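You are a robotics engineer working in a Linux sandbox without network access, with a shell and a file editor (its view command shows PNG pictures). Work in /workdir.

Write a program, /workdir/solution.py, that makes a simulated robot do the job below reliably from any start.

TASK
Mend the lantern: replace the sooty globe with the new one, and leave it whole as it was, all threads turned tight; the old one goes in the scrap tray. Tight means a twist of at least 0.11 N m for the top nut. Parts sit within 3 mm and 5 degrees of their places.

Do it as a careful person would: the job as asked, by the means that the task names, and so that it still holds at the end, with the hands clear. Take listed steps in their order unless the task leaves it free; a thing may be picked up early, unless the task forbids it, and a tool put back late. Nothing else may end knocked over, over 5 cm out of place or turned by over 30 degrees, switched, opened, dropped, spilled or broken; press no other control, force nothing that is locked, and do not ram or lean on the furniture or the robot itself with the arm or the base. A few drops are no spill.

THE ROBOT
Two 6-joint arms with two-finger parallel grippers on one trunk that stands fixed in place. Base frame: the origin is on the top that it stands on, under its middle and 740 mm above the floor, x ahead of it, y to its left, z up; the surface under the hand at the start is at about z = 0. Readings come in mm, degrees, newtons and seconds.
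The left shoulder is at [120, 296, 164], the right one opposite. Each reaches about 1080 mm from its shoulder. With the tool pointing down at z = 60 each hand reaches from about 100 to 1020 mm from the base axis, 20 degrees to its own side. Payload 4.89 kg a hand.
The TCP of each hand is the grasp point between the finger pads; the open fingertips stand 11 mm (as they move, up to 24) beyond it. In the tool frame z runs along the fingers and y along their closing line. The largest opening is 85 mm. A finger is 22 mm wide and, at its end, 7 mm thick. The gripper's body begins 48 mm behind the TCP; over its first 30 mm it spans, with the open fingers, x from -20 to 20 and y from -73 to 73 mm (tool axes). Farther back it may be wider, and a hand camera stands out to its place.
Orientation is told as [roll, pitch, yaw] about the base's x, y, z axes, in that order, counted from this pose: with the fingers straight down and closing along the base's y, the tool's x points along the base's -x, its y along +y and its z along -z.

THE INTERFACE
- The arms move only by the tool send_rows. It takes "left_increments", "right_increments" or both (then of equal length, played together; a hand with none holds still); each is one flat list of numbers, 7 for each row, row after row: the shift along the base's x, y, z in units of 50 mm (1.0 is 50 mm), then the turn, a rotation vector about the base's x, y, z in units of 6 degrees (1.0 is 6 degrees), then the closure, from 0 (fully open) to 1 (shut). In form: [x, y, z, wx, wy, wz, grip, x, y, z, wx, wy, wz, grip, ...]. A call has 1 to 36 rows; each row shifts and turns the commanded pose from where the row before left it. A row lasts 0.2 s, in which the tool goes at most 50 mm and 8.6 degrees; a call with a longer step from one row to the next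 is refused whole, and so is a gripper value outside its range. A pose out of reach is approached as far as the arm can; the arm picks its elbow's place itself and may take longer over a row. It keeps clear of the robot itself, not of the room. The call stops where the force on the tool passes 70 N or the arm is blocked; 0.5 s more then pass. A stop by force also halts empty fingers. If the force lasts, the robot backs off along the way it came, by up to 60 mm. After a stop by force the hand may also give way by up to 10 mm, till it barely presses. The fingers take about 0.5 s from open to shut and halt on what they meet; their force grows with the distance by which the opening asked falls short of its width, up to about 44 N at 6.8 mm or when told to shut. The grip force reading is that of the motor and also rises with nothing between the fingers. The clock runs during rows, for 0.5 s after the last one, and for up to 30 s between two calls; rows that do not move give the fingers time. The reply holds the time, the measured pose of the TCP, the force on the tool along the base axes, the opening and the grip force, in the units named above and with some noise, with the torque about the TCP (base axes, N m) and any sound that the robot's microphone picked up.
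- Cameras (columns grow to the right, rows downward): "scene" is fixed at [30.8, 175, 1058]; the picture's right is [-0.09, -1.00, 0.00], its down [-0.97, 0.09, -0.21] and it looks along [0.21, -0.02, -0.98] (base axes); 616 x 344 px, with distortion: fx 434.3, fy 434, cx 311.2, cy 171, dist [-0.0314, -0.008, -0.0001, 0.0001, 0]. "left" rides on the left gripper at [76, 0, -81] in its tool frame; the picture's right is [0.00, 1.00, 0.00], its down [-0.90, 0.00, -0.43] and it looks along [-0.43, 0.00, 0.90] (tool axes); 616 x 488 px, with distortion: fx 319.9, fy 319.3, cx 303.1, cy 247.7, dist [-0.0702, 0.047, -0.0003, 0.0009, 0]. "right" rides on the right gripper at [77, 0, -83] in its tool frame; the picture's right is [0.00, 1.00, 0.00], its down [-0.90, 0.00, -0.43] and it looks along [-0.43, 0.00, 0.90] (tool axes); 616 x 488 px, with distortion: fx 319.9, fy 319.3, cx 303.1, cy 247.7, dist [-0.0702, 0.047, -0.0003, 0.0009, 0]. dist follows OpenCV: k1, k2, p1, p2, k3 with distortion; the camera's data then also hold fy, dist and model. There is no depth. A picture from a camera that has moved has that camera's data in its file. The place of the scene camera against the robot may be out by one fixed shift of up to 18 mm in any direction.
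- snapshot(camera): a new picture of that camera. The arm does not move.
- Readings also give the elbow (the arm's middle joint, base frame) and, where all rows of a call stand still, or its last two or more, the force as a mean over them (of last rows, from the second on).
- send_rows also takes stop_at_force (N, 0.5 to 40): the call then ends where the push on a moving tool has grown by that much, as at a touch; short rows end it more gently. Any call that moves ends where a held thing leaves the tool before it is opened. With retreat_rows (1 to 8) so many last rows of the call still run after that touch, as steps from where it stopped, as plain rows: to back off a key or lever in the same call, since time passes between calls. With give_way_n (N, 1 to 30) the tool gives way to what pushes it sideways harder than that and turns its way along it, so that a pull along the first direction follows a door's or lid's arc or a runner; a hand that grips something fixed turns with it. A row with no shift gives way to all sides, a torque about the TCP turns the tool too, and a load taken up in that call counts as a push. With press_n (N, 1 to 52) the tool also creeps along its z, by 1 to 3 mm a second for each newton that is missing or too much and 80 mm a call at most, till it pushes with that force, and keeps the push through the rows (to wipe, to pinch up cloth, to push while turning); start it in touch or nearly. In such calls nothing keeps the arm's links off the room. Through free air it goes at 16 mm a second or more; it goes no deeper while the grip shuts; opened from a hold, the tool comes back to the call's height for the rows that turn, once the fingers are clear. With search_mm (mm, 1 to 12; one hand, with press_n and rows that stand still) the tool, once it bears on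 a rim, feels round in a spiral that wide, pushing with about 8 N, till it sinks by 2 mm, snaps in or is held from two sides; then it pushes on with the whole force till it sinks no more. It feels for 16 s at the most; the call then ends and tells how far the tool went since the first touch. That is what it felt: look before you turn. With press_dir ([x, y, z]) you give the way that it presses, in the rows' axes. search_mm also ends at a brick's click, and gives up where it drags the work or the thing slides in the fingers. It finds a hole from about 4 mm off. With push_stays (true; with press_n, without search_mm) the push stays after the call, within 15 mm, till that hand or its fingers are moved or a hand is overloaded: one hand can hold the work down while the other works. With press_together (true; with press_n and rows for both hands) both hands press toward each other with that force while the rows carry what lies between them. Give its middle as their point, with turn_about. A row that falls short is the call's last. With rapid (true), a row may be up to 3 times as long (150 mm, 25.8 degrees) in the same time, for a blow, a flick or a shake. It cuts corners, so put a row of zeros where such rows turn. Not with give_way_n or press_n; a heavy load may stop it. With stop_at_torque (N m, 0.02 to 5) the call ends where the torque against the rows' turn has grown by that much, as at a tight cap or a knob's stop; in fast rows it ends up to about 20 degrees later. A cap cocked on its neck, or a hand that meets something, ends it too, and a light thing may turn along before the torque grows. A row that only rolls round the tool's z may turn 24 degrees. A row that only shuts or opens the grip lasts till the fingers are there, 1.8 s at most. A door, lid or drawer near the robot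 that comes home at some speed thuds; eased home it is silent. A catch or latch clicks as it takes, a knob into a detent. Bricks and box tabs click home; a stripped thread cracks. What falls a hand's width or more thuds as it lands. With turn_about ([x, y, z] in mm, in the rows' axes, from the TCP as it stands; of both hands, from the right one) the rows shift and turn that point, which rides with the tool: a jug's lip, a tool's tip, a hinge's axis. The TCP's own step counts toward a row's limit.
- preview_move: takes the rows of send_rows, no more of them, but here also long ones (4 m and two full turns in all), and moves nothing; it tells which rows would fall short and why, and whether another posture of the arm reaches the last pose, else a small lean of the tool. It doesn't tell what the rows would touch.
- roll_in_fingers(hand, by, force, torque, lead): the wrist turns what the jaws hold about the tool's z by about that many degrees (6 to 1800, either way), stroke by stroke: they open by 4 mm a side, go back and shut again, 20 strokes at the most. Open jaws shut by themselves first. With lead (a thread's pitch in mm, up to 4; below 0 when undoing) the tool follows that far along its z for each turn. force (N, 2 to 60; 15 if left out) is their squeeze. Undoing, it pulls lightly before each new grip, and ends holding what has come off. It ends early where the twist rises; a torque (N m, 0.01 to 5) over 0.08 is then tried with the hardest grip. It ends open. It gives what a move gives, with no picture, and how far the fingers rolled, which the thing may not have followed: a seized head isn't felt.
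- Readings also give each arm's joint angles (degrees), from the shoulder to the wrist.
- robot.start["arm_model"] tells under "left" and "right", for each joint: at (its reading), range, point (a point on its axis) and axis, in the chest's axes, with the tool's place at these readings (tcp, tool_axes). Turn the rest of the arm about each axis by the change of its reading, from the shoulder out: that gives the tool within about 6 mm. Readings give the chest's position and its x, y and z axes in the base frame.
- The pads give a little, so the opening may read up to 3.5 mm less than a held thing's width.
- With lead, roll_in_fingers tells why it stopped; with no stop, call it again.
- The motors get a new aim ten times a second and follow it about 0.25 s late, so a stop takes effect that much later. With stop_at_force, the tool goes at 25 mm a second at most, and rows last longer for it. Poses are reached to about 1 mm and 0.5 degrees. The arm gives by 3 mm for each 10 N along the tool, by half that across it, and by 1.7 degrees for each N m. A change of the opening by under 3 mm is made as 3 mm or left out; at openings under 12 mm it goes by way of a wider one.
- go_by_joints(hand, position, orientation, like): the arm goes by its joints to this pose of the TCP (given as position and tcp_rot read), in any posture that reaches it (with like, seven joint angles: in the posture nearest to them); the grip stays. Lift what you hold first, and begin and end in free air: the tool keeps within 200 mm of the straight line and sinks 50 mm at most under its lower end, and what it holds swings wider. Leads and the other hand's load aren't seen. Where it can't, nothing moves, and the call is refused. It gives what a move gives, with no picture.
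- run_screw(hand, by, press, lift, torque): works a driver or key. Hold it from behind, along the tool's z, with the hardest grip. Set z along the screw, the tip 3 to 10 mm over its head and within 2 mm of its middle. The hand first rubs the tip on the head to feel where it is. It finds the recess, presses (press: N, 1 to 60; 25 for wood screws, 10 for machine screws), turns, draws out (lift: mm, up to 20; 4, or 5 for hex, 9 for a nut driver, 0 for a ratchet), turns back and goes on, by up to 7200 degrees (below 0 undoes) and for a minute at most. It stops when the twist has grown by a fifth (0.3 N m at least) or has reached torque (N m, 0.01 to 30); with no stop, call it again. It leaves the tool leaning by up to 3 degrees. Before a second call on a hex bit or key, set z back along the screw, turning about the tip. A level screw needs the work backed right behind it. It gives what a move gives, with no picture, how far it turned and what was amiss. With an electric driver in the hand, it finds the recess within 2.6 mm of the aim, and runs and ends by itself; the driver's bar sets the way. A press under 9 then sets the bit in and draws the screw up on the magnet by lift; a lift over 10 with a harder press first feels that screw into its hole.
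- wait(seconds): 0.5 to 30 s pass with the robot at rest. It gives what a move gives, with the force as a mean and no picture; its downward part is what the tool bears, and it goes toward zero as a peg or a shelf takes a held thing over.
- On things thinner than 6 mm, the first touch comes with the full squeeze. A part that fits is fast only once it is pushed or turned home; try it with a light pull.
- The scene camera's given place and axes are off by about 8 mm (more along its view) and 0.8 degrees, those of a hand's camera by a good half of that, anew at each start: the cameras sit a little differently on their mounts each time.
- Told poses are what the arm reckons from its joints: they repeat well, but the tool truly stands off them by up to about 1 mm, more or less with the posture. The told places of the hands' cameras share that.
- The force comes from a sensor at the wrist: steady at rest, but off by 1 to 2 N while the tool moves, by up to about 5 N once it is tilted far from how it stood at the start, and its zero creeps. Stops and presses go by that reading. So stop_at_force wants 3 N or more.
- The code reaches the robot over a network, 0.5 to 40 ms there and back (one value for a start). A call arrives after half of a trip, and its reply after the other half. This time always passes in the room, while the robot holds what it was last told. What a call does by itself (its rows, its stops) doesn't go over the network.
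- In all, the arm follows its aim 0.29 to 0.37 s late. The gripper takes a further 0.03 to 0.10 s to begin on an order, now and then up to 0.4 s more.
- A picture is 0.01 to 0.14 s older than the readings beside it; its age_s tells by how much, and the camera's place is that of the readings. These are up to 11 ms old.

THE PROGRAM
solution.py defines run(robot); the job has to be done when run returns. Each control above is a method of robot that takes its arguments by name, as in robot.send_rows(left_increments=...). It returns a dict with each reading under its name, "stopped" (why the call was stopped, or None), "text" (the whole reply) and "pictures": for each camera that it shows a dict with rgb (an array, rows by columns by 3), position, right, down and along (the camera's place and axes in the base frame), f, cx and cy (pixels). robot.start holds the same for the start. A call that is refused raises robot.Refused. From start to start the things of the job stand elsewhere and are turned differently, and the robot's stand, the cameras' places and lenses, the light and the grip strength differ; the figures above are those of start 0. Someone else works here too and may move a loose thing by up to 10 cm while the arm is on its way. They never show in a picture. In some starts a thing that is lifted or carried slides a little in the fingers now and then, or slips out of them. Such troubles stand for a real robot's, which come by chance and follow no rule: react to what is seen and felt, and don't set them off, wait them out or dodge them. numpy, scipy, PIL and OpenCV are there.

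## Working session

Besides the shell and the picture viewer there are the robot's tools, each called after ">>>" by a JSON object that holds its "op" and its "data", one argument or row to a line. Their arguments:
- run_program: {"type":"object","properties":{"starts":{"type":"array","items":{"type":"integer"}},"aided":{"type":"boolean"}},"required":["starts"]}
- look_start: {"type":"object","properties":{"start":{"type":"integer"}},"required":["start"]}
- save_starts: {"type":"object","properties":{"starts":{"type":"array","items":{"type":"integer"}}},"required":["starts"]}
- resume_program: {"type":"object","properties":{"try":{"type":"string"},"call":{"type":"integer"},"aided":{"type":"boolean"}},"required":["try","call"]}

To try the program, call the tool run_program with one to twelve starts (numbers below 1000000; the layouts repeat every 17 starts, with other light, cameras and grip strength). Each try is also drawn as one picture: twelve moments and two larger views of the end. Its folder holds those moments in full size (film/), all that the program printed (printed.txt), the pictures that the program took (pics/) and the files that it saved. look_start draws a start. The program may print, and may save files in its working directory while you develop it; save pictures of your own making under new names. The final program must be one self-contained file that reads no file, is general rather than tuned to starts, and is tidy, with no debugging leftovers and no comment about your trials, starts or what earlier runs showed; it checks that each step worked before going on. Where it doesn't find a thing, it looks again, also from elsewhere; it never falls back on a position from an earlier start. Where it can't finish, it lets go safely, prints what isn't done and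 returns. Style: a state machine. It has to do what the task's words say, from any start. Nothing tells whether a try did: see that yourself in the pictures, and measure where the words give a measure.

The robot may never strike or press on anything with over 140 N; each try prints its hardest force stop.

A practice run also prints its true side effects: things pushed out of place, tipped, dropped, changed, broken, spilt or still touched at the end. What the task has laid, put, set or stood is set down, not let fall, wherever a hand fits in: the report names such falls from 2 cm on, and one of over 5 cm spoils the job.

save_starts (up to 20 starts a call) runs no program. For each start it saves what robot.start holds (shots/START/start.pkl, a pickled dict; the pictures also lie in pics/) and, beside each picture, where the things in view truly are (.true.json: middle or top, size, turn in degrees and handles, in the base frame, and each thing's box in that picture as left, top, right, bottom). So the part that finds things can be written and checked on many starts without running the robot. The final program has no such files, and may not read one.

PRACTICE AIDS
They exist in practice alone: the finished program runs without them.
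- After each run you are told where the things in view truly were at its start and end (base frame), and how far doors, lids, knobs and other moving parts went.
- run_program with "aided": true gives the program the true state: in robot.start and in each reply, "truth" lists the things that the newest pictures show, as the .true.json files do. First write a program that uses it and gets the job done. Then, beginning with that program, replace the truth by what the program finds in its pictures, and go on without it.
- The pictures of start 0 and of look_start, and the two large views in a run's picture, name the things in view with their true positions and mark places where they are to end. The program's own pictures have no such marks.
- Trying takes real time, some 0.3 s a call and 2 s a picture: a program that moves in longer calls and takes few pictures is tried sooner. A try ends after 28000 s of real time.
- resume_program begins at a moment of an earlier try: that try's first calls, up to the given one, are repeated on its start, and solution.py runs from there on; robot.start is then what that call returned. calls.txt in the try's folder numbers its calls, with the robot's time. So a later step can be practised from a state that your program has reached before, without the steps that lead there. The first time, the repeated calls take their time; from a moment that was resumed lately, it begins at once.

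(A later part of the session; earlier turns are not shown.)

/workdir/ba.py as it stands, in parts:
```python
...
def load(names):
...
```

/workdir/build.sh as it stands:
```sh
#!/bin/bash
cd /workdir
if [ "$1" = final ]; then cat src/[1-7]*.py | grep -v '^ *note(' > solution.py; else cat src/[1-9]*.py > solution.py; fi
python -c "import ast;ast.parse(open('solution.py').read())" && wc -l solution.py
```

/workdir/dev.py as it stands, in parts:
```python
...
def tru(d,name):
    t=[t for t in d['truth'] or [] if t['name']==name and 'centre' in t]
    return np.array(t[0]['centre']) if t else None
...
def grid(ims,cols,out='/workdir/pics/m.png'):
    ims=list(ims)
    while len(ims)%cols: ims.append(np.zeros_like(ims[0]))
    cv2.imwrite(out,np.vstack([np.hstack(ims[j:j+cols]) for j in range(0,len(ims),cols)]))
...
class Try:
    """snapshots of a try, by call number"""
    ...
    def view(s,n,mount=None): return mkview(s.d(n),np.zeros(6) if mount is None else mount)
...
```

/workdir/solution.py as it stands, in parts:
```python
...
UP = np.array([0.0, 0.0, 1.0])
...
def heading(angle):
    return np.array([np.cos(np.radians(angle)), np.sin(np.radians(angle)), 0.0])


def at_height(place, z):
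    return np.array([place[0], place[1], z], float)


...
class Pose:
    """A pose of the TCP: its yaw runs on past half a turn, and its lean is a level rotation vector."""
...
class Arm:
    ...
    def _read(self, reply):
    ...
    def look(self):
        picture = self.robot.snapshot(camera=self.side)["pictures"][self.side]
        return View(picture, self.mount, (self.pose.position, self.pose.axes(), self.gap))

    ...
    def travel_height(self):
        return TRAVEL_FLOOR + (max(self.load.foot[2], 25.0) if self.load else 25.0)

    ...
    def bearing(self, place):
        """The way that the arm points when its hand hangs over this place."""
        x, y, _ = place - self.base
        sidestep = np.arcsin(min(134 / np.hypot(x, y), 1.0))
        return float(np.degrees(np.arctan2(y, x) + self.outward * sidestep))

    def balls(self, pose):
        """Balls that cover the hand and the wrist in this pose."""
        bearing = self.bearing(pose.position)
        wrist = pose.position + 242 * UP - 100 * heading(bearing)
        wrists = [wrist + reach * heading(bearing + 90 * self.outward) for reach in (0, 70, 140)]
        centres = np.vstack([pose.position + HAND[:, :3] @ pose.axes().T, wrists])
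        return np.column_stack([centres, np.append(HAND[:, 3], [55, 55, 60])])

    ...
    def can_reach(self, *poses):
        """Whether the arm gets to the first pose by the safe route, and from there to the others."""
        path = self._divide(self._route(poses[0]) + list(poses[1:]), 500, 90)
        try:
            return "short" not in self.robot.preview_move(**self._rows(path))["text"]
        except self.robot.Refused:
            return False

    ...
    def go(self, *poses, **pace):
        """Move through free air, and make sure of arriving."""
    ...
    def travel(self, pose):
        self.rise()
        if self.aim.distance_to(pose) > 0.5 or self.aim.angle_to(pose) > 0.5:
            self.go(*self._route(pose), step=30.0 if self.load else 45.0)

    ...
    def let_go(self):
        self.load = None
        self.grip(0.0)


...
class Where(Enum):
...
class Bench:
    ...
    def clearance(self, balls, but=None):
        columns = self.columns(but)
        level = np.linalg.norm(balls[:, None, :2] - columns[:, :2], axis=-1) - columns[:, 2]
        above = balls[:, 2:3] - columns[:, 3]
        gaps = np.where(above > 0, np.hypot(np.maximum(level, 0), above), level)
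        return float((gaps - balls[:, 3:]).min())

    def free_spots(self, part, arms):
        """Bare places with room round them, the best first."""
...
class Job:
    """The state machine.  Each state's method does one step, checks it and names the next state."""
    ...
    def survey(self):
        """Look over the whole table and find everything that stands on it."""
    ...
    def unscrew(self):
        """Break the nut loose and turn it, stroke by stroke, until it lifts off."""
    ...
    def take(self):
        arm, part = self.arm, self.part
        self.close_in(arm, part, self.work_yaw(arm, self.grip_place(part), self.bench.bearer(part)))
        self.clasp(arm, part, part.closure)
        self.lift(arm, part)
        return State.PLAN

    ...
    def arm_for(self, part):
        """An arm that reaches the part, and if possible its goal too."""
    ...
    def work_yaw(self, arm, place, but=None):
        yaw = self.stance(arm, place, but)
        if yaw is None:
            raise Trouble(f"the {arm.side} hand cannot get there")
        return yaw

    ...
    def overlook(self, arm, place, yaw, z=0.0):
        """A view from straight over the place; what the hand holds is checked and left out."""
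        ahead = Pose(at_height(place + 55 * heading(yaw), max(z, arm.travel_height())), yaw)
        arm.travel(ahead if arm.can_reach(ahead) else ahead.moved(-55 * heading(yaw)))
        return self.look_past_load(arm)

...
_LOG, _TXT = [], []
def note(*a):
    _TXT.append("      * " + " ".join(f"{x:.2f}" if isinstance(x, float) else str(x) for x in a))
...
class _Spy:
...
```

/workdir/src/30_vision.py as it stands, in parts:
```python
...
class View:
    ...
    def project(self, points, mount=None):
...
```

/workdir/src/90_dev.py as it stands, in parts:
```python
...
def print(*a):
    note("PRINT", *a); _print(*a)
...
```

View /workdir/runs/015_start0/film.png

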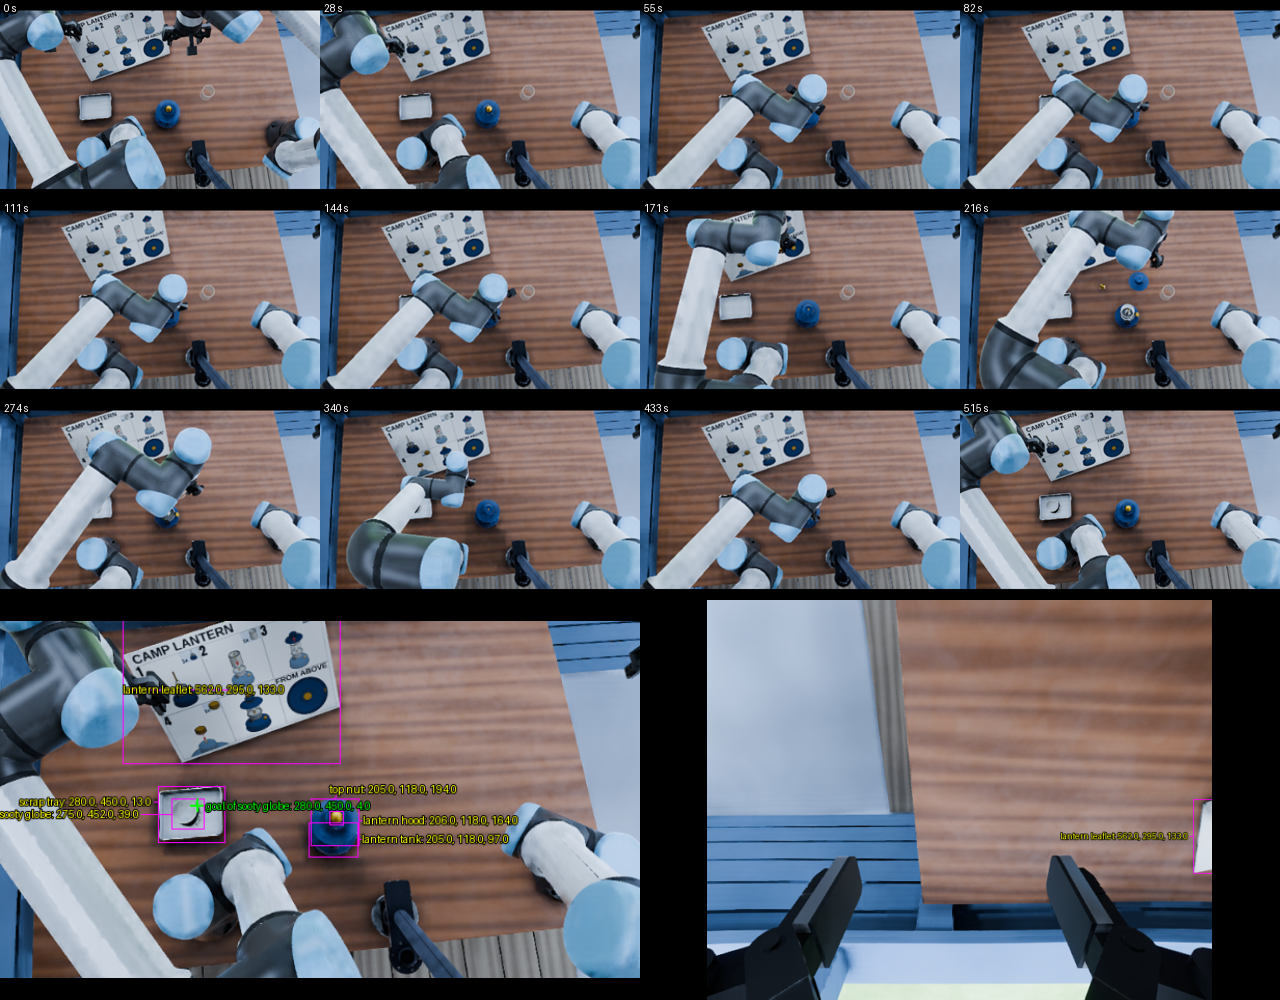

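```bash
cd /workdir && grep -n "PRINT" runs/015_start7/log.txt | cut -c1-200; python lg.py 015_start7 205 250 230; cat runs/015_start7/printed.txt
```

```text
282:      * PRINT take: the left hand was stopped on its way
317:      * PRINT take: the top nut is not where it was
348:      * PRINT take: the top nut is not where it was
384:      * PRINT take: the top nut is not where it was
389:      * PRINT Not done: the top nut is not in its place; the top nut is not known to be tight.
205 306.6 take/close_in/go l x2 [364.2,134.8,64.3] [-0.2,0.1,-24.3] F[-0.1,-0.8,0.5] T-0.01 g85.1/0.0
206 308.7 take/close_in/feel l x7 {saf: 3.5} [364.6,134.8,41.6] [-0.2,0.1,-24.3] F[0.4,-0.1,0.4] T0.01 g85.1/0.0
207 take..close_in SNAP 
 * sight 1 49 [364.35 135.71 0. ] d [-0.09 0.31 0. ] sup 0.87
208 309.7 take/close_in/settle l x2 [364.6,134.8,41.7] [-0.2,0.1,-24.3] F[0.3,-0.3,0.2] T0.0 g85.1/0.0
209 310.7 take/close_in/settle l x2 [363.3,135.9,40.7] [-0.2,0.1,-24.3] F[0.7,0.2,-0.2] T-0.01 g85.1/0.0
210 311.8 take/close_in/settle l x2 [364.3,136.2,41.4] [-0.2,0.1,-24.3] F[0.2,0.1,-0.6] T-0.01 g85.1/0.0
211 313.4 take/clasp/grip l x2 [364.3,136.1,41.4] [-0.2,0.0,-24.3] F[0.3,-0.2,-0.5] T-0.01 g40.7/17.6
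212 315.0 take/lift/feel l x5 {saf: 4.5} [364.8,136.0,53.6] [-0.2,0.0,-24.3] F[0.5,-0.1,-1.1] T0.0 g40.7/17.6
213 take..past_load SNAP hood[366,135,32]y-70t0
 * look_past_load 1 49 [364.55 135.69 11.82] d [-0.3 0.08 -0.78] lean [0.01 0.27] sup 0.88
214 take../rise/go l x9 [364.2,136.3,337.1] [-0.2,0.1,-24.3] F[0.1,-0.4,-1.1] T-0.02 g40.7/17.2
218 seat../overlook/tr l x15 [61.1,102.5,336.5] [0.0,-0.1,-64.8] F[0.6,-0.6,-1.3] T-0.01 g40.7/17.7
219 seat..past_load SNAP hood[62,101,315]y-110t0
 * look_past_load 1 49 [ 60.66 101.2 294.78] d [-0.21 -1.22 0.06] lean [-0.05 -0.12] sup 0.75
 * sight 2 58 [ 37.99 151.74 0. ] d [ 0.47 -0.37 0. ] sup 0.88
220 323.2 seat/line_up/tr l x7 [38.7,153.1,247.6] [0.0,-0.1,-64.8] F[0.4,-0.3,-0.8] T0.0 g40.7/17.5
221 seat..past_load SNAP hood[40,152,226]y-110t0
 * look_past_load 1 49 [ 38.05 151.58 206.11] d [-0.22 -0.22 0.23] lean [-0.32 -0.09] sup 0.78
 * sight 2 58 [ 37.85 151.82 0. ] d [-0.14 0.08 0. ] sup 0.94
222 324.3 seat/line_up/settle l x2 [38.6,153.0,241.5] [0.0,-0.1,-64.8] F[0.4,-0.2,-0.4] T0.01 g40.7/17.4
223 328.6 seat/slide_down/feel l x36 {saf: 3.5} [38.8,153.0,215.8] [0.0,-0.1,-64.8] F[0.5,0.0,0.0] T0.01 g40.7/17.5 STOP 19 force on
 * slide hood True 29.31 [0.5 0. 0. ]
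224 329.7 seat/slide_down l x2 [38.5,153.3,219.8] [0.0,-0.1,-64.8] F[0.5,-0.4,-1.1] T0.0 g40.7/16.9
225 330.7 seat/slide_down l x2 [38.5,154.3,219.5] [0.0,-0.1,-64.8] F[0.4,-0.4,-1.2] T0.0 g40.7/17.4
226 336.1 seat/slide_down/feel l x28 {saf: 3.5} [38.5,153.6,186.5] [0.0,-0.1,-64.8] F[0.3,0.2,0.8] T0.0 g40.7/18.0 STOP 24 force on
 * slide hood True 0.01 [0.3 0.2 0.8]
227 seat../let_go/grip l x2 [38.5,153.6,186.4] [0.0,-0.1,-64.8] F[0.1,-0.3,-0.1] T0.0 g85.1/0.1
228 338.7 seat/go l x3 [38.4,153.9,244.8] [0.0,-0.1,-64.8] F[0.3,0.0,-0.3] T-0.01 g85.1/0.1
229 seat..ck_seated SNAP hood[39,152,165]y-110t0
 * sight 3 58 [ 37.92 151.95 0. ] d [0.06 0.13 0. ] sup 0.87
 * check_seated 1 49 [ 37.87 152.13 145.21] d [-0.05 0.18 0.21] lean [-0.03 0.2 ] sup 0.68
 * seated hood [-0.05 0.18 0.21] 0.20 0.68
234 take../rise/go l x3 [38.4,154.1,320.0] [0.0,-0.1,-64.8] F[-0.1,-0.4,-0.8] T-0.01 g85.1/0.1
235 take../overlook/tr l x11 [191.8,-123.1,320.2] [-0.1,-0.3,-76.4] F[0.3,0.1,-0.5] T0.0 g85.1/0.0
236 take..past_load SNAP 
 * sight 1 12 [177.86 -69.34 0. ] d [ 0.12 -0.12 0. ] sup 1.00
237 345.7 take/close_in/tr l x11 [178.3,-69.5,50.0] [-0.1,-0.3,-76.4] F[0.6,0.1,-0.4] T-0.02 g85.1/0.1
238 take..close_in SNAP 
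 * sight 1 12 [177.67 -69.22 0. ] d [-0.19 0.12 0. ] sup 0.84
239 346.8 take/close_in/go l x2 [178.4,-69.5,44.9] [-0.1,-0.3,-76.4] F[0.3,-0.2,-0.2] T0.03 g85.1/0.0
240 348.6 take/close_in/feel l x6 {saf: 3.5} [178.5,-69.7,26.5] [-0.1,-0.3,-76.4] F[0.4,-0.3,0.0] T0.01 g85.1/0.1
241 take..close_in SNAP 
 * sight 1 12 [177.8 -69.39 0. ] d [ 0.14 -0.17 0. ] sup 0.82
242 349.7 take/close_in/settle l x2 [178.5,-69.7,26.6] [-0.1,-0.3,-76.4] F[0.3,-0.2,-0.4] T0.01 g85.1/0.2
243 350.7 take/close_in/settle l x2 [177.5,-69.9,27.5] [-0.1,-0.3,-76.4] F[0.4,-0.2,0.0] T0.0 g85.1/0.0
244 351.7 take/close_in/settle l x2 [177.3,-68.8,26.4] [-0.1,-0.3,-76.4] F[0.4,-0.3,-0.3] T0.01 g85.1/0.1
245 353.3 take/clasp/grip l x2 [177.2,-68.8,26.4] [-0.1,-0.3,-76.4] F[0.3,-0.1,-0.5] T0.0 g24.8/17.8
246 354.7 take/lift/feel l x4 {saf: 4.5} [177.9,-68.6,37.9] [-0.1,-0.3,-76.4] F[0.4,-0.3,-1.0] T-0.01 g24.8/17.1
247 take..past_load SNAP nut[179,-69,21]y-35t0
 * look_past_load 1 12 [178.31 -69.26 11.14] d [-0.2 -0.07 0.24] lean [ 0.02 -0.02] sup 0.26
248 take../rise/go l x9 [178.0,-68.5,160.4] [0.1,-0.2,-76.4] F[0.3,0.0,-0.5] T-0.01 g18.4/0.0 STOP 4 held thing
 * PRINT take: the left hand was stopped on its way
249 357.4 recover/let_go/grip l x2 [178.0,-68.6,160.2] [0.1,-0.2,-76.4] F[0.2,0.0,-0.3] T-0.01 g85.1/0.1
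250 359.0 recover/rise/go l x5 [177.8,-68.2,320.0] [0.1,-0.1,-76.4] F[0.1,0.1,-1.0] T-0.01 g85.1/0.0
take: the left hand was stopped on its way
take: the top nut is not where it was
take: the top nut is not where it was
take: the top nut is not where it was
Not done: the top nut is not in its place; the top nut is not known to be tight.
340 calls 765 s
```

```bash
cd /workdir && python lg.py 015_start15 75 175 200 | grep -v "settle\|search" | cut -c1-190 | tail -75; cat > t8.py <<'E'
from dev import *
t=Try('015_start7')
ims=[]
for n in t.snaps:
    if n>250:
        d=t.d(n); c=tru(d,'top nut')
        if c is None: continue
        v=t.view(n); p=v.project(c[None])[0]; print(n,d['cam'],d['pos'],p,[x for x in d['truth'] if x['name']=='top nut'] if not ims else '')
        M=np.array([[-6,0,150+6*p[0]],[0,-6,150+6*p[1]]])
        ims.append(cv2.warpAffine(d['pic']['rgb'][:,:,::-1].copy(),M,(300,300),flags=cv2.INTER_CUBIC))
grid(ims[:4],4)
E
python t8.py | head -8
```

```text
101 198.8 survey/tr r x13 [399.4,-59.4,399.5] [-0.3,19.7,-0.2] F[0.5,-0.3,0.2] T0.04 g85.0/0.0
102 survey..02 survey SNAP 
103 plan../use/tr r x13 [369.2,-439.5,399.9] [-0.4,0.1,-0.4] F[0.0,0.4,0.3] T0.0 g85.0/0.0
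107 take../overlook/tr l x16 [231.1,4.6,319.8] [0.3,0.0,-50.1] F[0.4,0.5,0.1] T0.0 g85.0/0.0
108 take..past_load SNAP 
 * sight 3 58 [195.9 45. 0. ] d [-0.11 -2.3 0. ] sup 0.97
109 213.2 take/close_in/tr l x7 [196.0,44.7,223.6] [0.3,0.0,-50.1] F[0.4,-0.4,0.6] T0.01 g85.0/0.0
110 take..close_in SNAP 
 * sight 3 58 [195.9 45.1 0. ] d [0. 0.1 0. ] sup 0.91
111 214.3 take/close_in/go l x2 [196.2,44.6,218.5] [0.3,0.0,-50.1] F[0.2,-0.3,0.5] T0.0 g85.0/0.0
112 217.0 take/close_in/feel l x10 {saf: 3.5} [195.9,44.4,185.3] [0.3,0.0,-50.1] F[0.3,0.1,0.5] T-0.01 g85.0/0.1
113 take..close_in SNAP 
 * sight 3 58 [195.97 45.14 0. ] d [0.07 0.03 0. ] sup 0.83
116 220.6 take/clasp/grip l x2 [195.7,45.6,186.5] [-0.1,0.1,-50.1] F[0.7,0.2,1.1] T-0.01 g42.1/17.7
117 224.2 take/lift/feel l x15 {saf: 4.5} [195.8,45.6,240.5] [-0.2,0.1,-50.1] F[0.5,-0.1,-1.3] T-0.01 g42.1/17.4
118 take..past_load SNAP hood[195,46,219]y-143t1 soo[195,47,119]y-143t0
 * look_past_load 1 49 [196.39 45.49 199.24] d [ 0.38 0.4 -0.26] lean [-0.3 0.45] sup 0.82
119 take../rise/go l x4 [195.7,45.7,337.8] [-0.2,0.1,-50.1] F[0.0,0.3,-1.0] T-0.02 g42.1/17.5
122 230.5 park/overlook/tr l x20 [564.7,302.0,336.6] [0.1,-0.3,1.8] F[0.1,0.0,-0.7] T0.0 g42.1/18.0
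123 park..past_load SNAP hood[564,302,315]y-91t0
 * look_past_load 1 49 [564.92 301.28 295.19] d [-0.51 -1.35 -0.16] lean [-0.37 -0.13] sup 0.86
124 233.8 park/set_down/tr l x13 [509.7,300.9,72.6] [0.4,-0.1,1.8] F[-0.1,0.2,-0.3] T0.0 g42.1/16.9
125 park..past_load SNAP hood[508,301,51]y-94t0
 * look_past_load 1 49 [509.27 300.4 30.76] d [-0.5 0.01 -0.43] lean [ 0.18 -0.08] sup 0.87
126 235.1 park/set_down/go l x3 [510.7,301.6,53.1] [0.5,-0.1,1.8] F[0.3,0.1,0.2] T-0.01 g42.1/17.3
127 237.8 park/set_down/feel l x15 {saf: 3.5} [510.1,301.2,41.4] [0.3,0.0,1.7] F[0.4,0.3,0.9] T0.0 g42.1/17.6 STOP 11 force on
128 park../let_go/grip l x2 [510.1,301.1,41.4] [0.3,0.0,1.7] F[0.6,-0.1,0.7] T-0.01 g85.0/0.0
129 240.7 park/set_down/go l x3 [510.2,300.9,84.2] [0.3,0.0,1.7] F[0.4,0.0,0.0] T-0.01 g85.0/0.1
130 park..set_down SNAP hood[508,301,20]y-95t0
 * sight 1 49 [509.68 300.43 0. ] d [ 0.08 -0.2 0. ] sup 0.95
135 take../rise/go l x7 [509.7,301.3,319.9] [0.3,-0.1,1.7] F[0.4,0.3,-0.4] T-0.01 g85.0/0.0
136 take../overlook/tr l x15 [231.0,3.2,319.9] [0.0,0.2,-50.0] F[0.9,0.6,0.1] T-0.01 g85.0/0.1
137 take..past_load SNAP 
 * sight 2 58 [196.32 44.81 0. ] d [ 0.35 -0.32 0. ] sup 0.81
138 248.7 take/close_in/tr l x7 [196.2,44.8,223.8] [0.0,0.2,-50.0] F[0.3,-0.2,0.7] T0.01 g85.0/0.1
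139 take..close_in SNAP 
 * sight 2 58 [196.16 45.23 0. ] d [-0.16 0.42 0. ] sup 0.86
140 249.8 take/close_in/go l x2 [195.9,45.3,218.8] [0.0,0.1,-50.0] F[0.4,-0.3,0.5] T0.0 g85.0/0.0
141 253.8 take/close_in/feel l x17 {saf: 3.5} [195.9,45.2,156.0] [0.0,0.2,-50.0] F[0.3,-0.1,0.4] T0.0 g85.0/0.0
142 take..close_in SNAP 
 * sight 2 58 [196.29 45.24 0. ] d [0.13 0.01 0. ] sup 0.72
145 257.5 take/clasp/grip l x2 [196.6,45.7,157.2] [0.1,0.1,-50.0] F[0.3,0.1,0.3] T0.0 g58.1/17.4
146 259.2 take/lift/feel l x30 {saf: 4.5} [197.0,45.8,174.5] [0.0,0.0,-50.0] F[0.4,0.7,5.0] T0.01 g53.0/0.9 STOP 6 force on
 * PRINT take: the sooty globe does not come free
147 260.4 recover/let_go/grip l x2 [196.8,45.5,173.4] [0.0,0.0,-50.0] F[-0.3,0.0,0.6] T0.0 g84.6/0.0
148 262.1 recover/rise/go l x5 [196.5,46.0,318.7] [0.0,0.0,-50.0] F[0.2,-0.2,-0.1] T0.0 g84.6/0.1
149 263.1 recover/let_go/grip r x2 [369.3,-439.5,399.8] [-0.4,0.1,-0.4] F[0.0,0.5,0.3] T0.0 g85.0/0.1
150 266.9 survey/use/tr l x16 [370.7,440.4,398.5] [0.1,0.1,-0.3] F[0.1,0.0,0.4] T-0.01 g84.6/0.0
152 269.0 survey/tr r x7 [329.0,-299.5,399.8] [-0.7,30.1,-0.6] F[0.7,-0.4,0.3] T0.02 g85.0/0.1
153 survey..53 survey SNAP soo[196,46,119]y-142t0
154 271.1 survey/use/tr r x7 [369.0,-439.6,400.3] [-0.4,0.0,-0.4] F[-0.3,0.4,0.0] T0.0 g85.0/0.1
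156 274.1 survey/tr l x12 [330.8,140.5,398.4] [0.2,29.8,-0.2] F[-1.0,0.4,-0.1] T0.0 g84.6/0.0
157 survey..57 survey SNAP 
159 276.6 survey/tr l x9 [400.4,380.2,398.6] [-0.2,19.8,-0.1] F[-0.9,-0.7,0.0] T-0.06 g84.6/0.0
160 survey..60 survey SNAP 
161 278.5 survey/use/tr l x6 [371.1,440.3,398.6] [0.1,0.0,-0.1] F[0.5,-0.2,0.5] T0.01 g84.6/0.0
163 281.8 survey/tr r x13 [398.7,-59.6,399.3] [-0.4,20.0,-0.3] F[0.4,-0.5,0.4] T0.02 g85.0/0.0
164 survey..64 survey SNAP 
 * Traceback (most recent call last):
 File "solution.py",line 1349,in run
 try: Job(_Spy(robot)).run()
 ~~~~~~~~~~~~~~~~~~~~^^
 File "solution.py",line 849,in run
 state = getattr(self,state.name.lower())()
 File "solution.py",line 887,in plan
 self.arm = self.arm_for(self.part)
 ~~~~~~~~~~~~^^^^^^^^^^^
 File "solution.py",line 1082,in arm_for
 if self.stance(arm,self.grip_place(part),self.bench.bearer(part)) is not None:
 ~~~~~~~~~~~~~~~^^^^^^
 File "solution.py",line 1062,in grip_place
 return self.bench.foot(part) + part.grip * UP
 ~~~~~~~~~~~~~~~~~~~~~~^~~~~~~~~~~~~~~~
TypeError: unsupported operand type(s) for +: NoneType and float

255 right [329.9, -300.5, 400.0] [424.56 167.22] [{'name': 'top nut', 'centre': [136.0, -109.0, 13.0], 'size': [25.0, 25.0, 20.0], 'yaw': -46.0, 'tilt': 90, 'foot_top_z': [-2.0, 28.0]}]
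259 left [330.1, 140.4, 400.4] [148.49 167.89] 
262 left [400.2, 380.6, 399.7] [-33.51  65.06] 
266 right [399.9, -59.5, 399.6] [270.6  69.1] 
273 left [204.7, -117.2, 319.6] [255.24 132.05] 
276 left [160.0, -157.6, 319.9] [305.91 119.15] 
278 left [134.3, -108.5, 50.1] [308.13 292.14] 
285 right [330.3, -300.0, 399.6] [422.07 166.63] 
```

View /workdir/pics/m.png

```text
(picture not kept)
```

```bash
cd /workdir && cat > t8.py <<'E'
from dev import *
t=Try('015_start7')
ims=[]
for n in [273,276,278]+[m for m in t.snaps if m>300 and t.snaps[m]['pos'][2]<100][:1]:
        d=t.d(n); c=tru(d,'top nut')
        v=t.view(n); p=v.project(c[None])[0]; s=7 if d['pos'][2]>200 else 2.5
        M=np.array([[-s,0,160+s*p[0]],[0,-s,160+s*p[1]]])
        ims.append(cv2.warpAffine(d['pic']['rgb'][:,:,::-1].copy(),M,(320,320),flags=cv2.INTER_CUBIC))
grid(ims[:4],4)
E
python t8.py | head -8; python - <<'E'
import pickle
s=pickle.load(open('/workdir/shots/0/start.pkl','rb'))
print(s['arm_model']['left']); print([k for k in s])
E
```

```text
{'at': [-25.75, -17.86, 0.01, 100.49, 82.65, 89.98, -25.76], 'range': [[-170.0, 170.0], [-95.0, 112.0], [0.0, 0.0], [2.0, 164.0], [-66.0, 273.0], [-170.0, 170.0], [-175.0, 175.0]], 'point': [[60.0, 420.0, 0.0], [120.0, 295.7, 0.0], [120.0, 295.7, 0.0], [-54.4, 357.1, 404.5], [295.8, 526.0, 454.8], [351.0, 411.6, 454.8], [441.1, 455.0, 354.9]], 'axis': [[0.0, 0.0, -1.0], [-0.4345, 0.9007, 0.0], [0.0, 0.0, 0.0], [-0.4345, 0.9007, 0.0], [0.4345, -0.9007, 0.0], [0.9007, 0.4345, 0.0003], [-0.0004, 0.0001, 1.0]], 'slides': [False, False, False, False, False, False, False], 'tcp': [441.1, 455.0, 212.8], 'tool_axes': [[-1.0, 0.0002, -0.0004], [0.0002, 1.0, -0.0001], [0.0004, -0.0001, -1.0]]}
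['stopped', 'text', 'time', 'left_position', 'left_tcp_rot', 'left_force', 'left_ft_torque', 'left_finger_gap', 'left_finger_force', 'left_joint angles', 'left_elbow', 'right_position', 'right_tcp_rot', 'right_force', 'right_ft_torque', 'right_finger_gap', 'right_finger_force', 'right_joint angles', 'right_elbow', 'chest position', 'chest axes', 'pictures', 'arm_model']
```

View /workdir/pics/m.png

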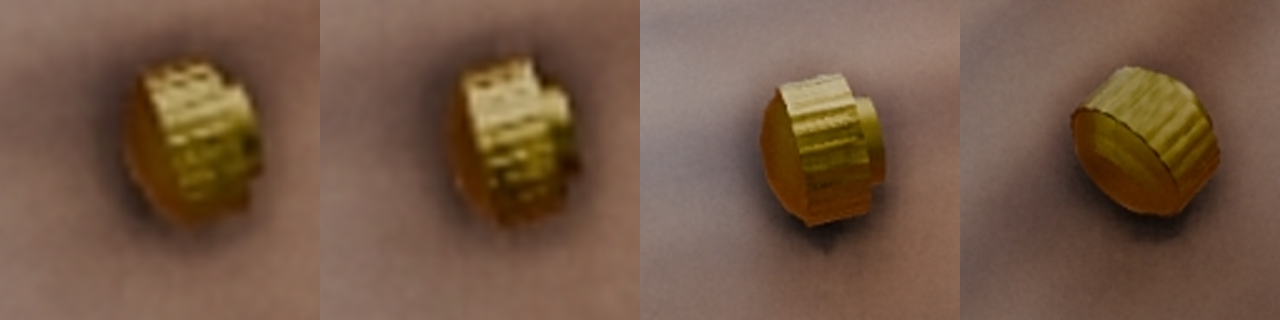

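```bash
cd /workdir && cat > exp1.py <<'E'

def run(robot):
    spy = _Spy(robot); job = Job(spy); b = job.bench
    rng = np.random.default_rng(int(abs(robot.start["left_position"][0]) * 10))
    def truth(name):
        for n, k, r in _LOG[::-1]:
            for t in (r.get("truth") or []) if isinstance(r, dict) else []:
                if t["name"].startswith(name) and "centre" in t: return t
    def drop(name, tilt):
        arm, part = job.arm, job.part
        spots = b.free_spots(part, [arm])
        spot = spots[0]
        yaw = job.work_yaw(arm, spot + 100 * UP)
        if tilt:
            arm.travel(Pose(spot + 300 * UP, yaw))
            arm.go(Pose(spot + 90 * UP, yaw, -tilt * heading(yaw + 90) * -1))
            arm.let_go()
            arm.go(Pose(spot + 320 * UP, yaw))
        else:
            z = arm.travel_height()
            way = heading(rng.uniform(0, 360))
            arm.travel(Pose(spot + z * UP - 90 * way, yaw))
            rows = []
            for i in range(6): rows += [*(way * 0.6), 0, 0, 0, arm.closure if i < 1 else 0.0]
            r = spy.send_rows(**{arm.side + "_increments": [float(x) for x in rows]})
            arm._read(r); arm.aim = arm.pose; arm.load = None; arm.closure = 0.0
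        part.where = Where.LOST
        spy.wait(seconds=5)
        arm.travel(Pose(spot + 400 * UP, yaw)); arm.look()
        t = truth(name); note("LANDED", name, tilt, spot, t)
        c = at_height(t["centre"], 0)
        b.strangers = np.vstack([b.strangers, [c[0], c[1], 60, 70]])
        try:
            for dy in (0, 80):
                y = arm.bearing(c) + dy
                job.overlook(arm, c, y)
                if b.clearance(arm.balls(Pose(c + 110 * UP, y))) > 10 and arm.can_reach(Pose(c + 110 * UP, y)):
                    arm.travel(Pose(c + 110 * UP, y)); arm.look()
            note("LATER", truth(name))
        except Trouble as e: note("TROUBLE", e)
    try:
        job.survey()
        tilts = rng.permutation([0, 55, 0, 55])
        job.part = b.nut; job.arm = job.arm_for(b.nut); job.unscrew(); drop("top nut", tilts[0])
        job.part = b.hood; job.arm = job.arm_for(b.hood); job.take(); drop("lantern hood", 0)
        job.part = b.old; job.arm = job.arm_for(b.old); job.take(); drop("sooty", tilts[1])
        job.part = b.new; job.arm = job.arm_for(b.new); job.take(); drop("new", tilts[2])
        job.survey()
    except Exception:
        note(_tb.format_exc())
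    finally:
        open("log.txt", "w").write("\n".join(_TXT) + "\n"); _pickle.dump(_LOG, open("log.pkl", "wb"))
E
./build.sh && cat exp1.py >> solution.py
```

```text
1354 solution.py
```

>>> {"op": "run_program", "data": {
  "starts": [0,2,3,5,8,11],
  "aided": true
}}

```text
start 0: the program ran to its end; ended at 260 s after 147 calls; force stops 0; side effects: none; picture: runs/016_start0/film.png
truly, at the start (base frame, mm): lantern tank middle [203.0, 116.0, 97.0], turned -94.0 degrees; new globe middle [294.0, -84.0, 35.0], turned -116.0 degrees; lantern hood middle [203.0, 116.0, 165.0], turned -94.0 degrees; top nut middle [203.0, 116.0, 194.0], turned -94.0 degrees; scrap tray top [280.0, 450.0, 4.0], turned -90.0 degrees; lantern leaflet middle [562.0, 295.0, 133.0], turned -74.0 degrees; scrap tray middle [280.0, 450.0, 13.0], turned -90.0 degrees
truly, at the end (base frame, mm):

start 2: the program ran to its end; ended at 190 s after 87 calls; force stops 0; side effects: lantern nut is still touched; picture: runs/016_start2/film.png
truly, at the start (base frame, mm): lantern tank middle [299.0, -58.0, 97.0], turned -126.0 degrees; new globe middle [228.0, -249.0, 35.0], turned 33.0 degrees; lantern hood middle [299.0, -58.0, 165.0], turned -126.0 degrees; top nut middle [299.0, -58.0, 194.0], turned -126.0 degrees; sooty globe middle [299.0, -58.0, 119.0], turned -126.0 degrees; scrap tray top [230.0, 200.0, 4.0], turned -90.0 degrees; lantern leaflet middle [629.0, 155.0, 133.0], turned -89.0 degrees
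truly, at the end (base frame, mm): lantern tank middle [298.0, -56.0, 97.0], turned -123.0 degrees; new globe middle [228.0, -249.0, 35.0], turned 33.0 degrees; lantern hood middle [298.0, -57.0, 165.0], turned -119.0 degrees; top nut middle [126.0, -133.0, 186.0], turned -145.0 degrees; sooty globe middle [297.0, -57.0, 119.0], turned -119.0 degrees; scrap tray top [230.0, 200.0, 4.0], turned -90.0 degrees; scrap tray middle [230.0, 200.0, 13.0], turned -90.0 degrees

start 3: the program ran to its end; ended at 277 s after 155 calls; force stops 0; side effects: lantern old globe was dropped, not set down; picture: runs/016_start3/film.png
truly, at the start (base frame, mm): lantern tank middle [161.0, 127.0, 97.0], turned -91.0 degrees; new globe middle [204.0, -34.0, 35.0], turned 99.0 degrees; lantern hood middle [161.0, 127.0, 165.0], turned -91.0 degrees; top nut middle [161.0, 127.0, 194.0], turned -91.0 degrees; sooty globe middle [161.0, 127.0, 119.0], turned -91.0 degrees; scrap tray top [280.0, 450.0, 4.0], turned -90.0 degrees; lantern leaflet middle [619.0, 384.0, 133.0], turned -106.0 degrees; scrap tray middle [280.0, 450.0, 13.0], turned -90.0 degrees
truly, at the end (base frame, mm): lantern tank middle [161.0, 128.0, 97.0], turned -91.0 degrees; new globe middle [204.0, -34.0, 35.0], turned 99.0 degrees; lantern hood middle [321.0, -108.0, 20.0], turned -87.0 degrees; top nut middle [324.0, 117.0, 10.0], turned 3.0 degrees; sooty globe middle [262.0, -269.0, 35.0], turned -98.0 degrees; scrap tray top [280.0, 450.0, 4.0], turned -90.0 degrees

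start 5: the program ran to its end; ended at 322 s after 190 calls; force stops 0; side effects: none; picture: runs/016_start5/film.png
truly, at the start (base frame, mm): lantern tank middle [337.0, 168.0, 97.0], turned -169.0 degrees; new globe middle [164.0, 102.0, 35.0], turned -106.0 degrees; lantern hood middle [337.0, 168.0, 165.0], turned -169.0 degrees; top nut middle [337.0, 168.0, 194.0], turned -169.0 degrees; sooty globe middle [337.0, 168.0, 119.0], turned -169.0 degrees; scrap tray top [445.0, 403.0, 4.0], turned -135.0 degrees; scrap tray middle [445.0, 403.0, 13.0], turned -135.0 degrees
truly, at the end (base frame, mm): lantern tank middle [338.0, 167.0, 97.0], turned -153.0 degrees; new globe middle [142.0, 59.0, 44.0], turned -161.0 degrees; lantern hood middle [130.0, -87.0, 25.0], turned 30.0 degrees; top nut middle [322.0, -32.0, 10.0], turned -100.0 degrees; sooty globe middle [346.0, 603.0, 29.0], turned -34.0 degrees; scrap tray top [445.0, 403.0, 4.0], turned -135.0 degrees

start 8: the program ran to its end; ended at 247 s after 147 calls; force stops 0; side effects: lantern old globe is still touched; picture: runs/016_start8/film.png
truly, at the start (base frame, mm): lantern tank middle [216.0, 108.0, 97.0], turned -68.0 degrees; new globe middle [99.0, -43.0, 35.0], turned 29.0 degrees; lantern hood middle [216.0, 108.0, 165.0], turned -68.0 degrees; top nut middle [216.0, 108.0, 194.0], turned -68.0 degrees; scrap tray top [375.0, 332.0, 4.0], turned -135.0 degrees; lantern leaflet middle [572.0, 24.0, 133.0], turned -148.0 degrees
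truly, at the end (base frame, mm): lantern tank middle [217.0, 107.0, 97.0], turned -66.0 degrees; new globe middle [99.0, -43.0, 35.0], turned 29.0 degrees; lantern hood middle [256.0, -67.0, 20.0], turned -52.0 degrees; top nut middle [330.0, 67.0, 10.0], turned 40.0 degrees; sooty globe middle [218.0, 109.0, 331.0], turned -66.0 degrees; scrap tray top [375.0, 332.0, 4.0], turned -135.0 degrees

start 11: the program ran to its end; ended at 164 s after 76 calls; force stops 0; side effects: none; picture: runs/016_start11/film.png
truly, at the start (base frame, mm): lantern tank middle [273.0, 1.0, 97.0], turned -154.0 degrees; new globe middle [102.0, 90.0, 35.0], turned 52.0 degrees; lantern hood middle [273.0, 1.0, 165.0], turned -154.0 degrees; top nut middle [273.0, 1.0, 194.0], turned -154.0 degrees; scrap tray top [375.0, 332.0, 4.0], turned -135.0 degrees; lantern leaflet middle [650.0, 211.0, 133.0], turned -149.0 degrees
truly, at the end (base frame, mm): lantern tank middle [272.0, 2.0, 97.0], turned -152.0 degrees; new globe middle [102.0, 90.0, 35.0], turned 52.0 degrees; lantern hood middle [271.0, 2.0, 165.0], turned -144.0 degrees; top nut middle [153.0, -30.0, 204.0], turned -46.0 degrees; scrap tray top [375.0, 332.0, 4.0], turned -135.0 degrees
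```

```bash
cd /workdir; for s in 0 2 3 5 8 11; do echo "== $s"; grep -h "LANDED\|TROUBLE\|Trouble\|Error\|held thing\|LATER" runs/016_start$s/log.txt | sed "s/'name': //; s/'size': \[[^]]*\], //" | cut -c1-260; done
```

```text
== 0
      * LANDED top nut 55 [390.  95.   0.] {'top nut', 'centre': [368.0, 119.0, 10.0], 'yaw': 2.0, 'tilt': 0, 'foot_top_z': [0.0, 20.0]}
      * LATER {'top nut', 'centre': [368.0, 119.0, 10.0], 'yaw': 2.0, 'tilt': 0, 'foot_top_z': [0.0, 20.0]}
      * LANDED lantern hood 0 [ 150. -115.    0.] {'lantern hood', 'centre': [116.0, -32.0, 316.0], 'yaw': -114.0, 'tilt': 0, 'foot_top_z': [296.0, 336.0]}
      * LATER {'lantern hood', 'centre': [116.0, -32.0, 316.0], 'yaw': -114.0, 'tilt': 0, 'foot_top_z': [296.0, 336.0]}
147 260.0 take/lift/feel/move l x30 {'stop_at_force': 4.5} [204.5, 118.0, 219.8] [0.0, -0.1, -40.9] F[-0.3, 0.3, 0.2] T-0.03 g52.5/0.1 stopped in row 16 (left hand): the held thing left the tool; the commanded pose is now the measured one
    raise Trouble(f"the {part.name} does not come free")
<run_path>.Trouble: the sooty globe does not come free
== 2
    raise Trouble(f"the {self.side} hand falls short")
<run_path>.Trouble: the left hand falls short
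== 3
      * LANDED top nut 55 [345.  95.   0.] {'top nut', 'centre': [324.0, 117.0, 10.0], 'yaw': 3.0, 'tilt': 0, 'foot_top_z': [0.0, 20.0]}
      * LATER {'top nut', 'centre': [324.0, 117.0, 10.0], 'yaw': 3.0, 'tilt': 0, 'foot_top_z': [0.0, 20.0]}
      * LANDED lantern hood 0 [350. -60.   0.] {'lantern hood', 'centre': [321.0, -108.0, 20.0], 'yaw': -87.0, 'tilt': 0, 'foot_top_z': [0.0, 39.0]}
      * LATER {'lantern hood', 'centre': [321.0, -108.0, 20.0], 'yaw': -87.0, 'tilt': 0, 'foot_top_z': [0.0, 39.0]}
    raise Trouble(f"the {self.side} hand falls short")
<run_path>.Trouble: the left hand falls short
== 5
      * LANDED top nut 0 [280. -10.   0.] {'top nut', 'centre': [311.0, -22.0, 10.0], 'yaw': -119.0, 'tilt': 0, 'foot_top_z': [0.0, 20.0]}
      * LATER {'top nut', 'centre': [311.0, -22.0, 10.0], 'yaw': -119.0, 'tilt': 0, 'foot_top_z': [0.0, 20.0]}
      * LANDED lantern hood 0 [ 155. -110.    0.] {'lantern hood', 'centre': [130.0, -87.0, 25.0], 'yaw': 30.0, 'tilt': 135, 'foot_top_z': [-28.0, 79.0]}
      * LATER {'lantern hood', 'centre': [130.0, -87.0, 25.0], 'yaw': 30.0, 'tilt': 135, 'foot_top_z': [-28.0, 79.0]}
      * LANDED sooty 55 [325. 575.   0.] {'sooty globe', 'centre': [346.0, 603.0, 29.0], 'yaw': -34.0, 'tilt': 90, 'foot_top_z': [-12.0, 70.0]}
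      * LATER {'sooty globe', 'centre': [346.0, 603.0, 29.0], 'yaw': -34.0, 'tilt': 90, 'foot_top_z': [-12.0, 70.0]}
190 321.9 drop/travel/go/move l x12  [323.6, -33.0, 369.5] [0.1, -0.1, -41.3] F[-0.4, 0.2, 0.3] T-0.01 g52.4/0.1 stopped in row 9 (left hand): the held thing left the tool; the commanded pose is now the measured oneheard: thud
    raise Trouble(f"the {self.side} hand was stopped on its way")
<run_path>.Trouble: the left hand was stopped on its way
== 8
      * LANDED top nut 0 [240. -80.   0.] {'top nut', 'centre': [330.0, 67.0, 10.0], 'yaw': 40.0, 'tilt': 0, 'foot_top_z': [0.0, 20.0]}
      * LATER {'top nut', 'centre': [330.0, 67.0, 10.0], 'yaw': 40.0, 'tilt': 0, 'foot_top_z': [0.0, 20.0]}
      * LANDED lantern hood 0 [240. -85.   0.] {'lantern hood', 'centre': [256.0, -67.0, 20.0], 'yaw': -52.0, 'tilt': 0, 'foot_top_z': [0.0, 39.0]}
      * LATER {'lantern hood', 'centre': [256.0, -67.0, 20.0], 'yaw': -52.0, 'tilt': 0, 'foot_top_z': [0.0, 39.0]}
    raise Trouble(f"the {arm.side} hand cannot get there")
<run_path>.Trouble: the left hand cannot get there
== 11
76 164.2 unscrew/lift/rise/go/move l x4  [271.1, 0.9, 323.0] [-0.2, 0.3, 103.7] F[0.1, 0.0, 0.1] T-0.02 g18.5/0.0 stopped in row 4 (left hand): the held thing left the tool; the commanded pose is now the measured one
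    raise Trouble(f"the {self.side} hand was stopped on its way")
<run_path>.Trouble: the left hand was stopped on its way
```

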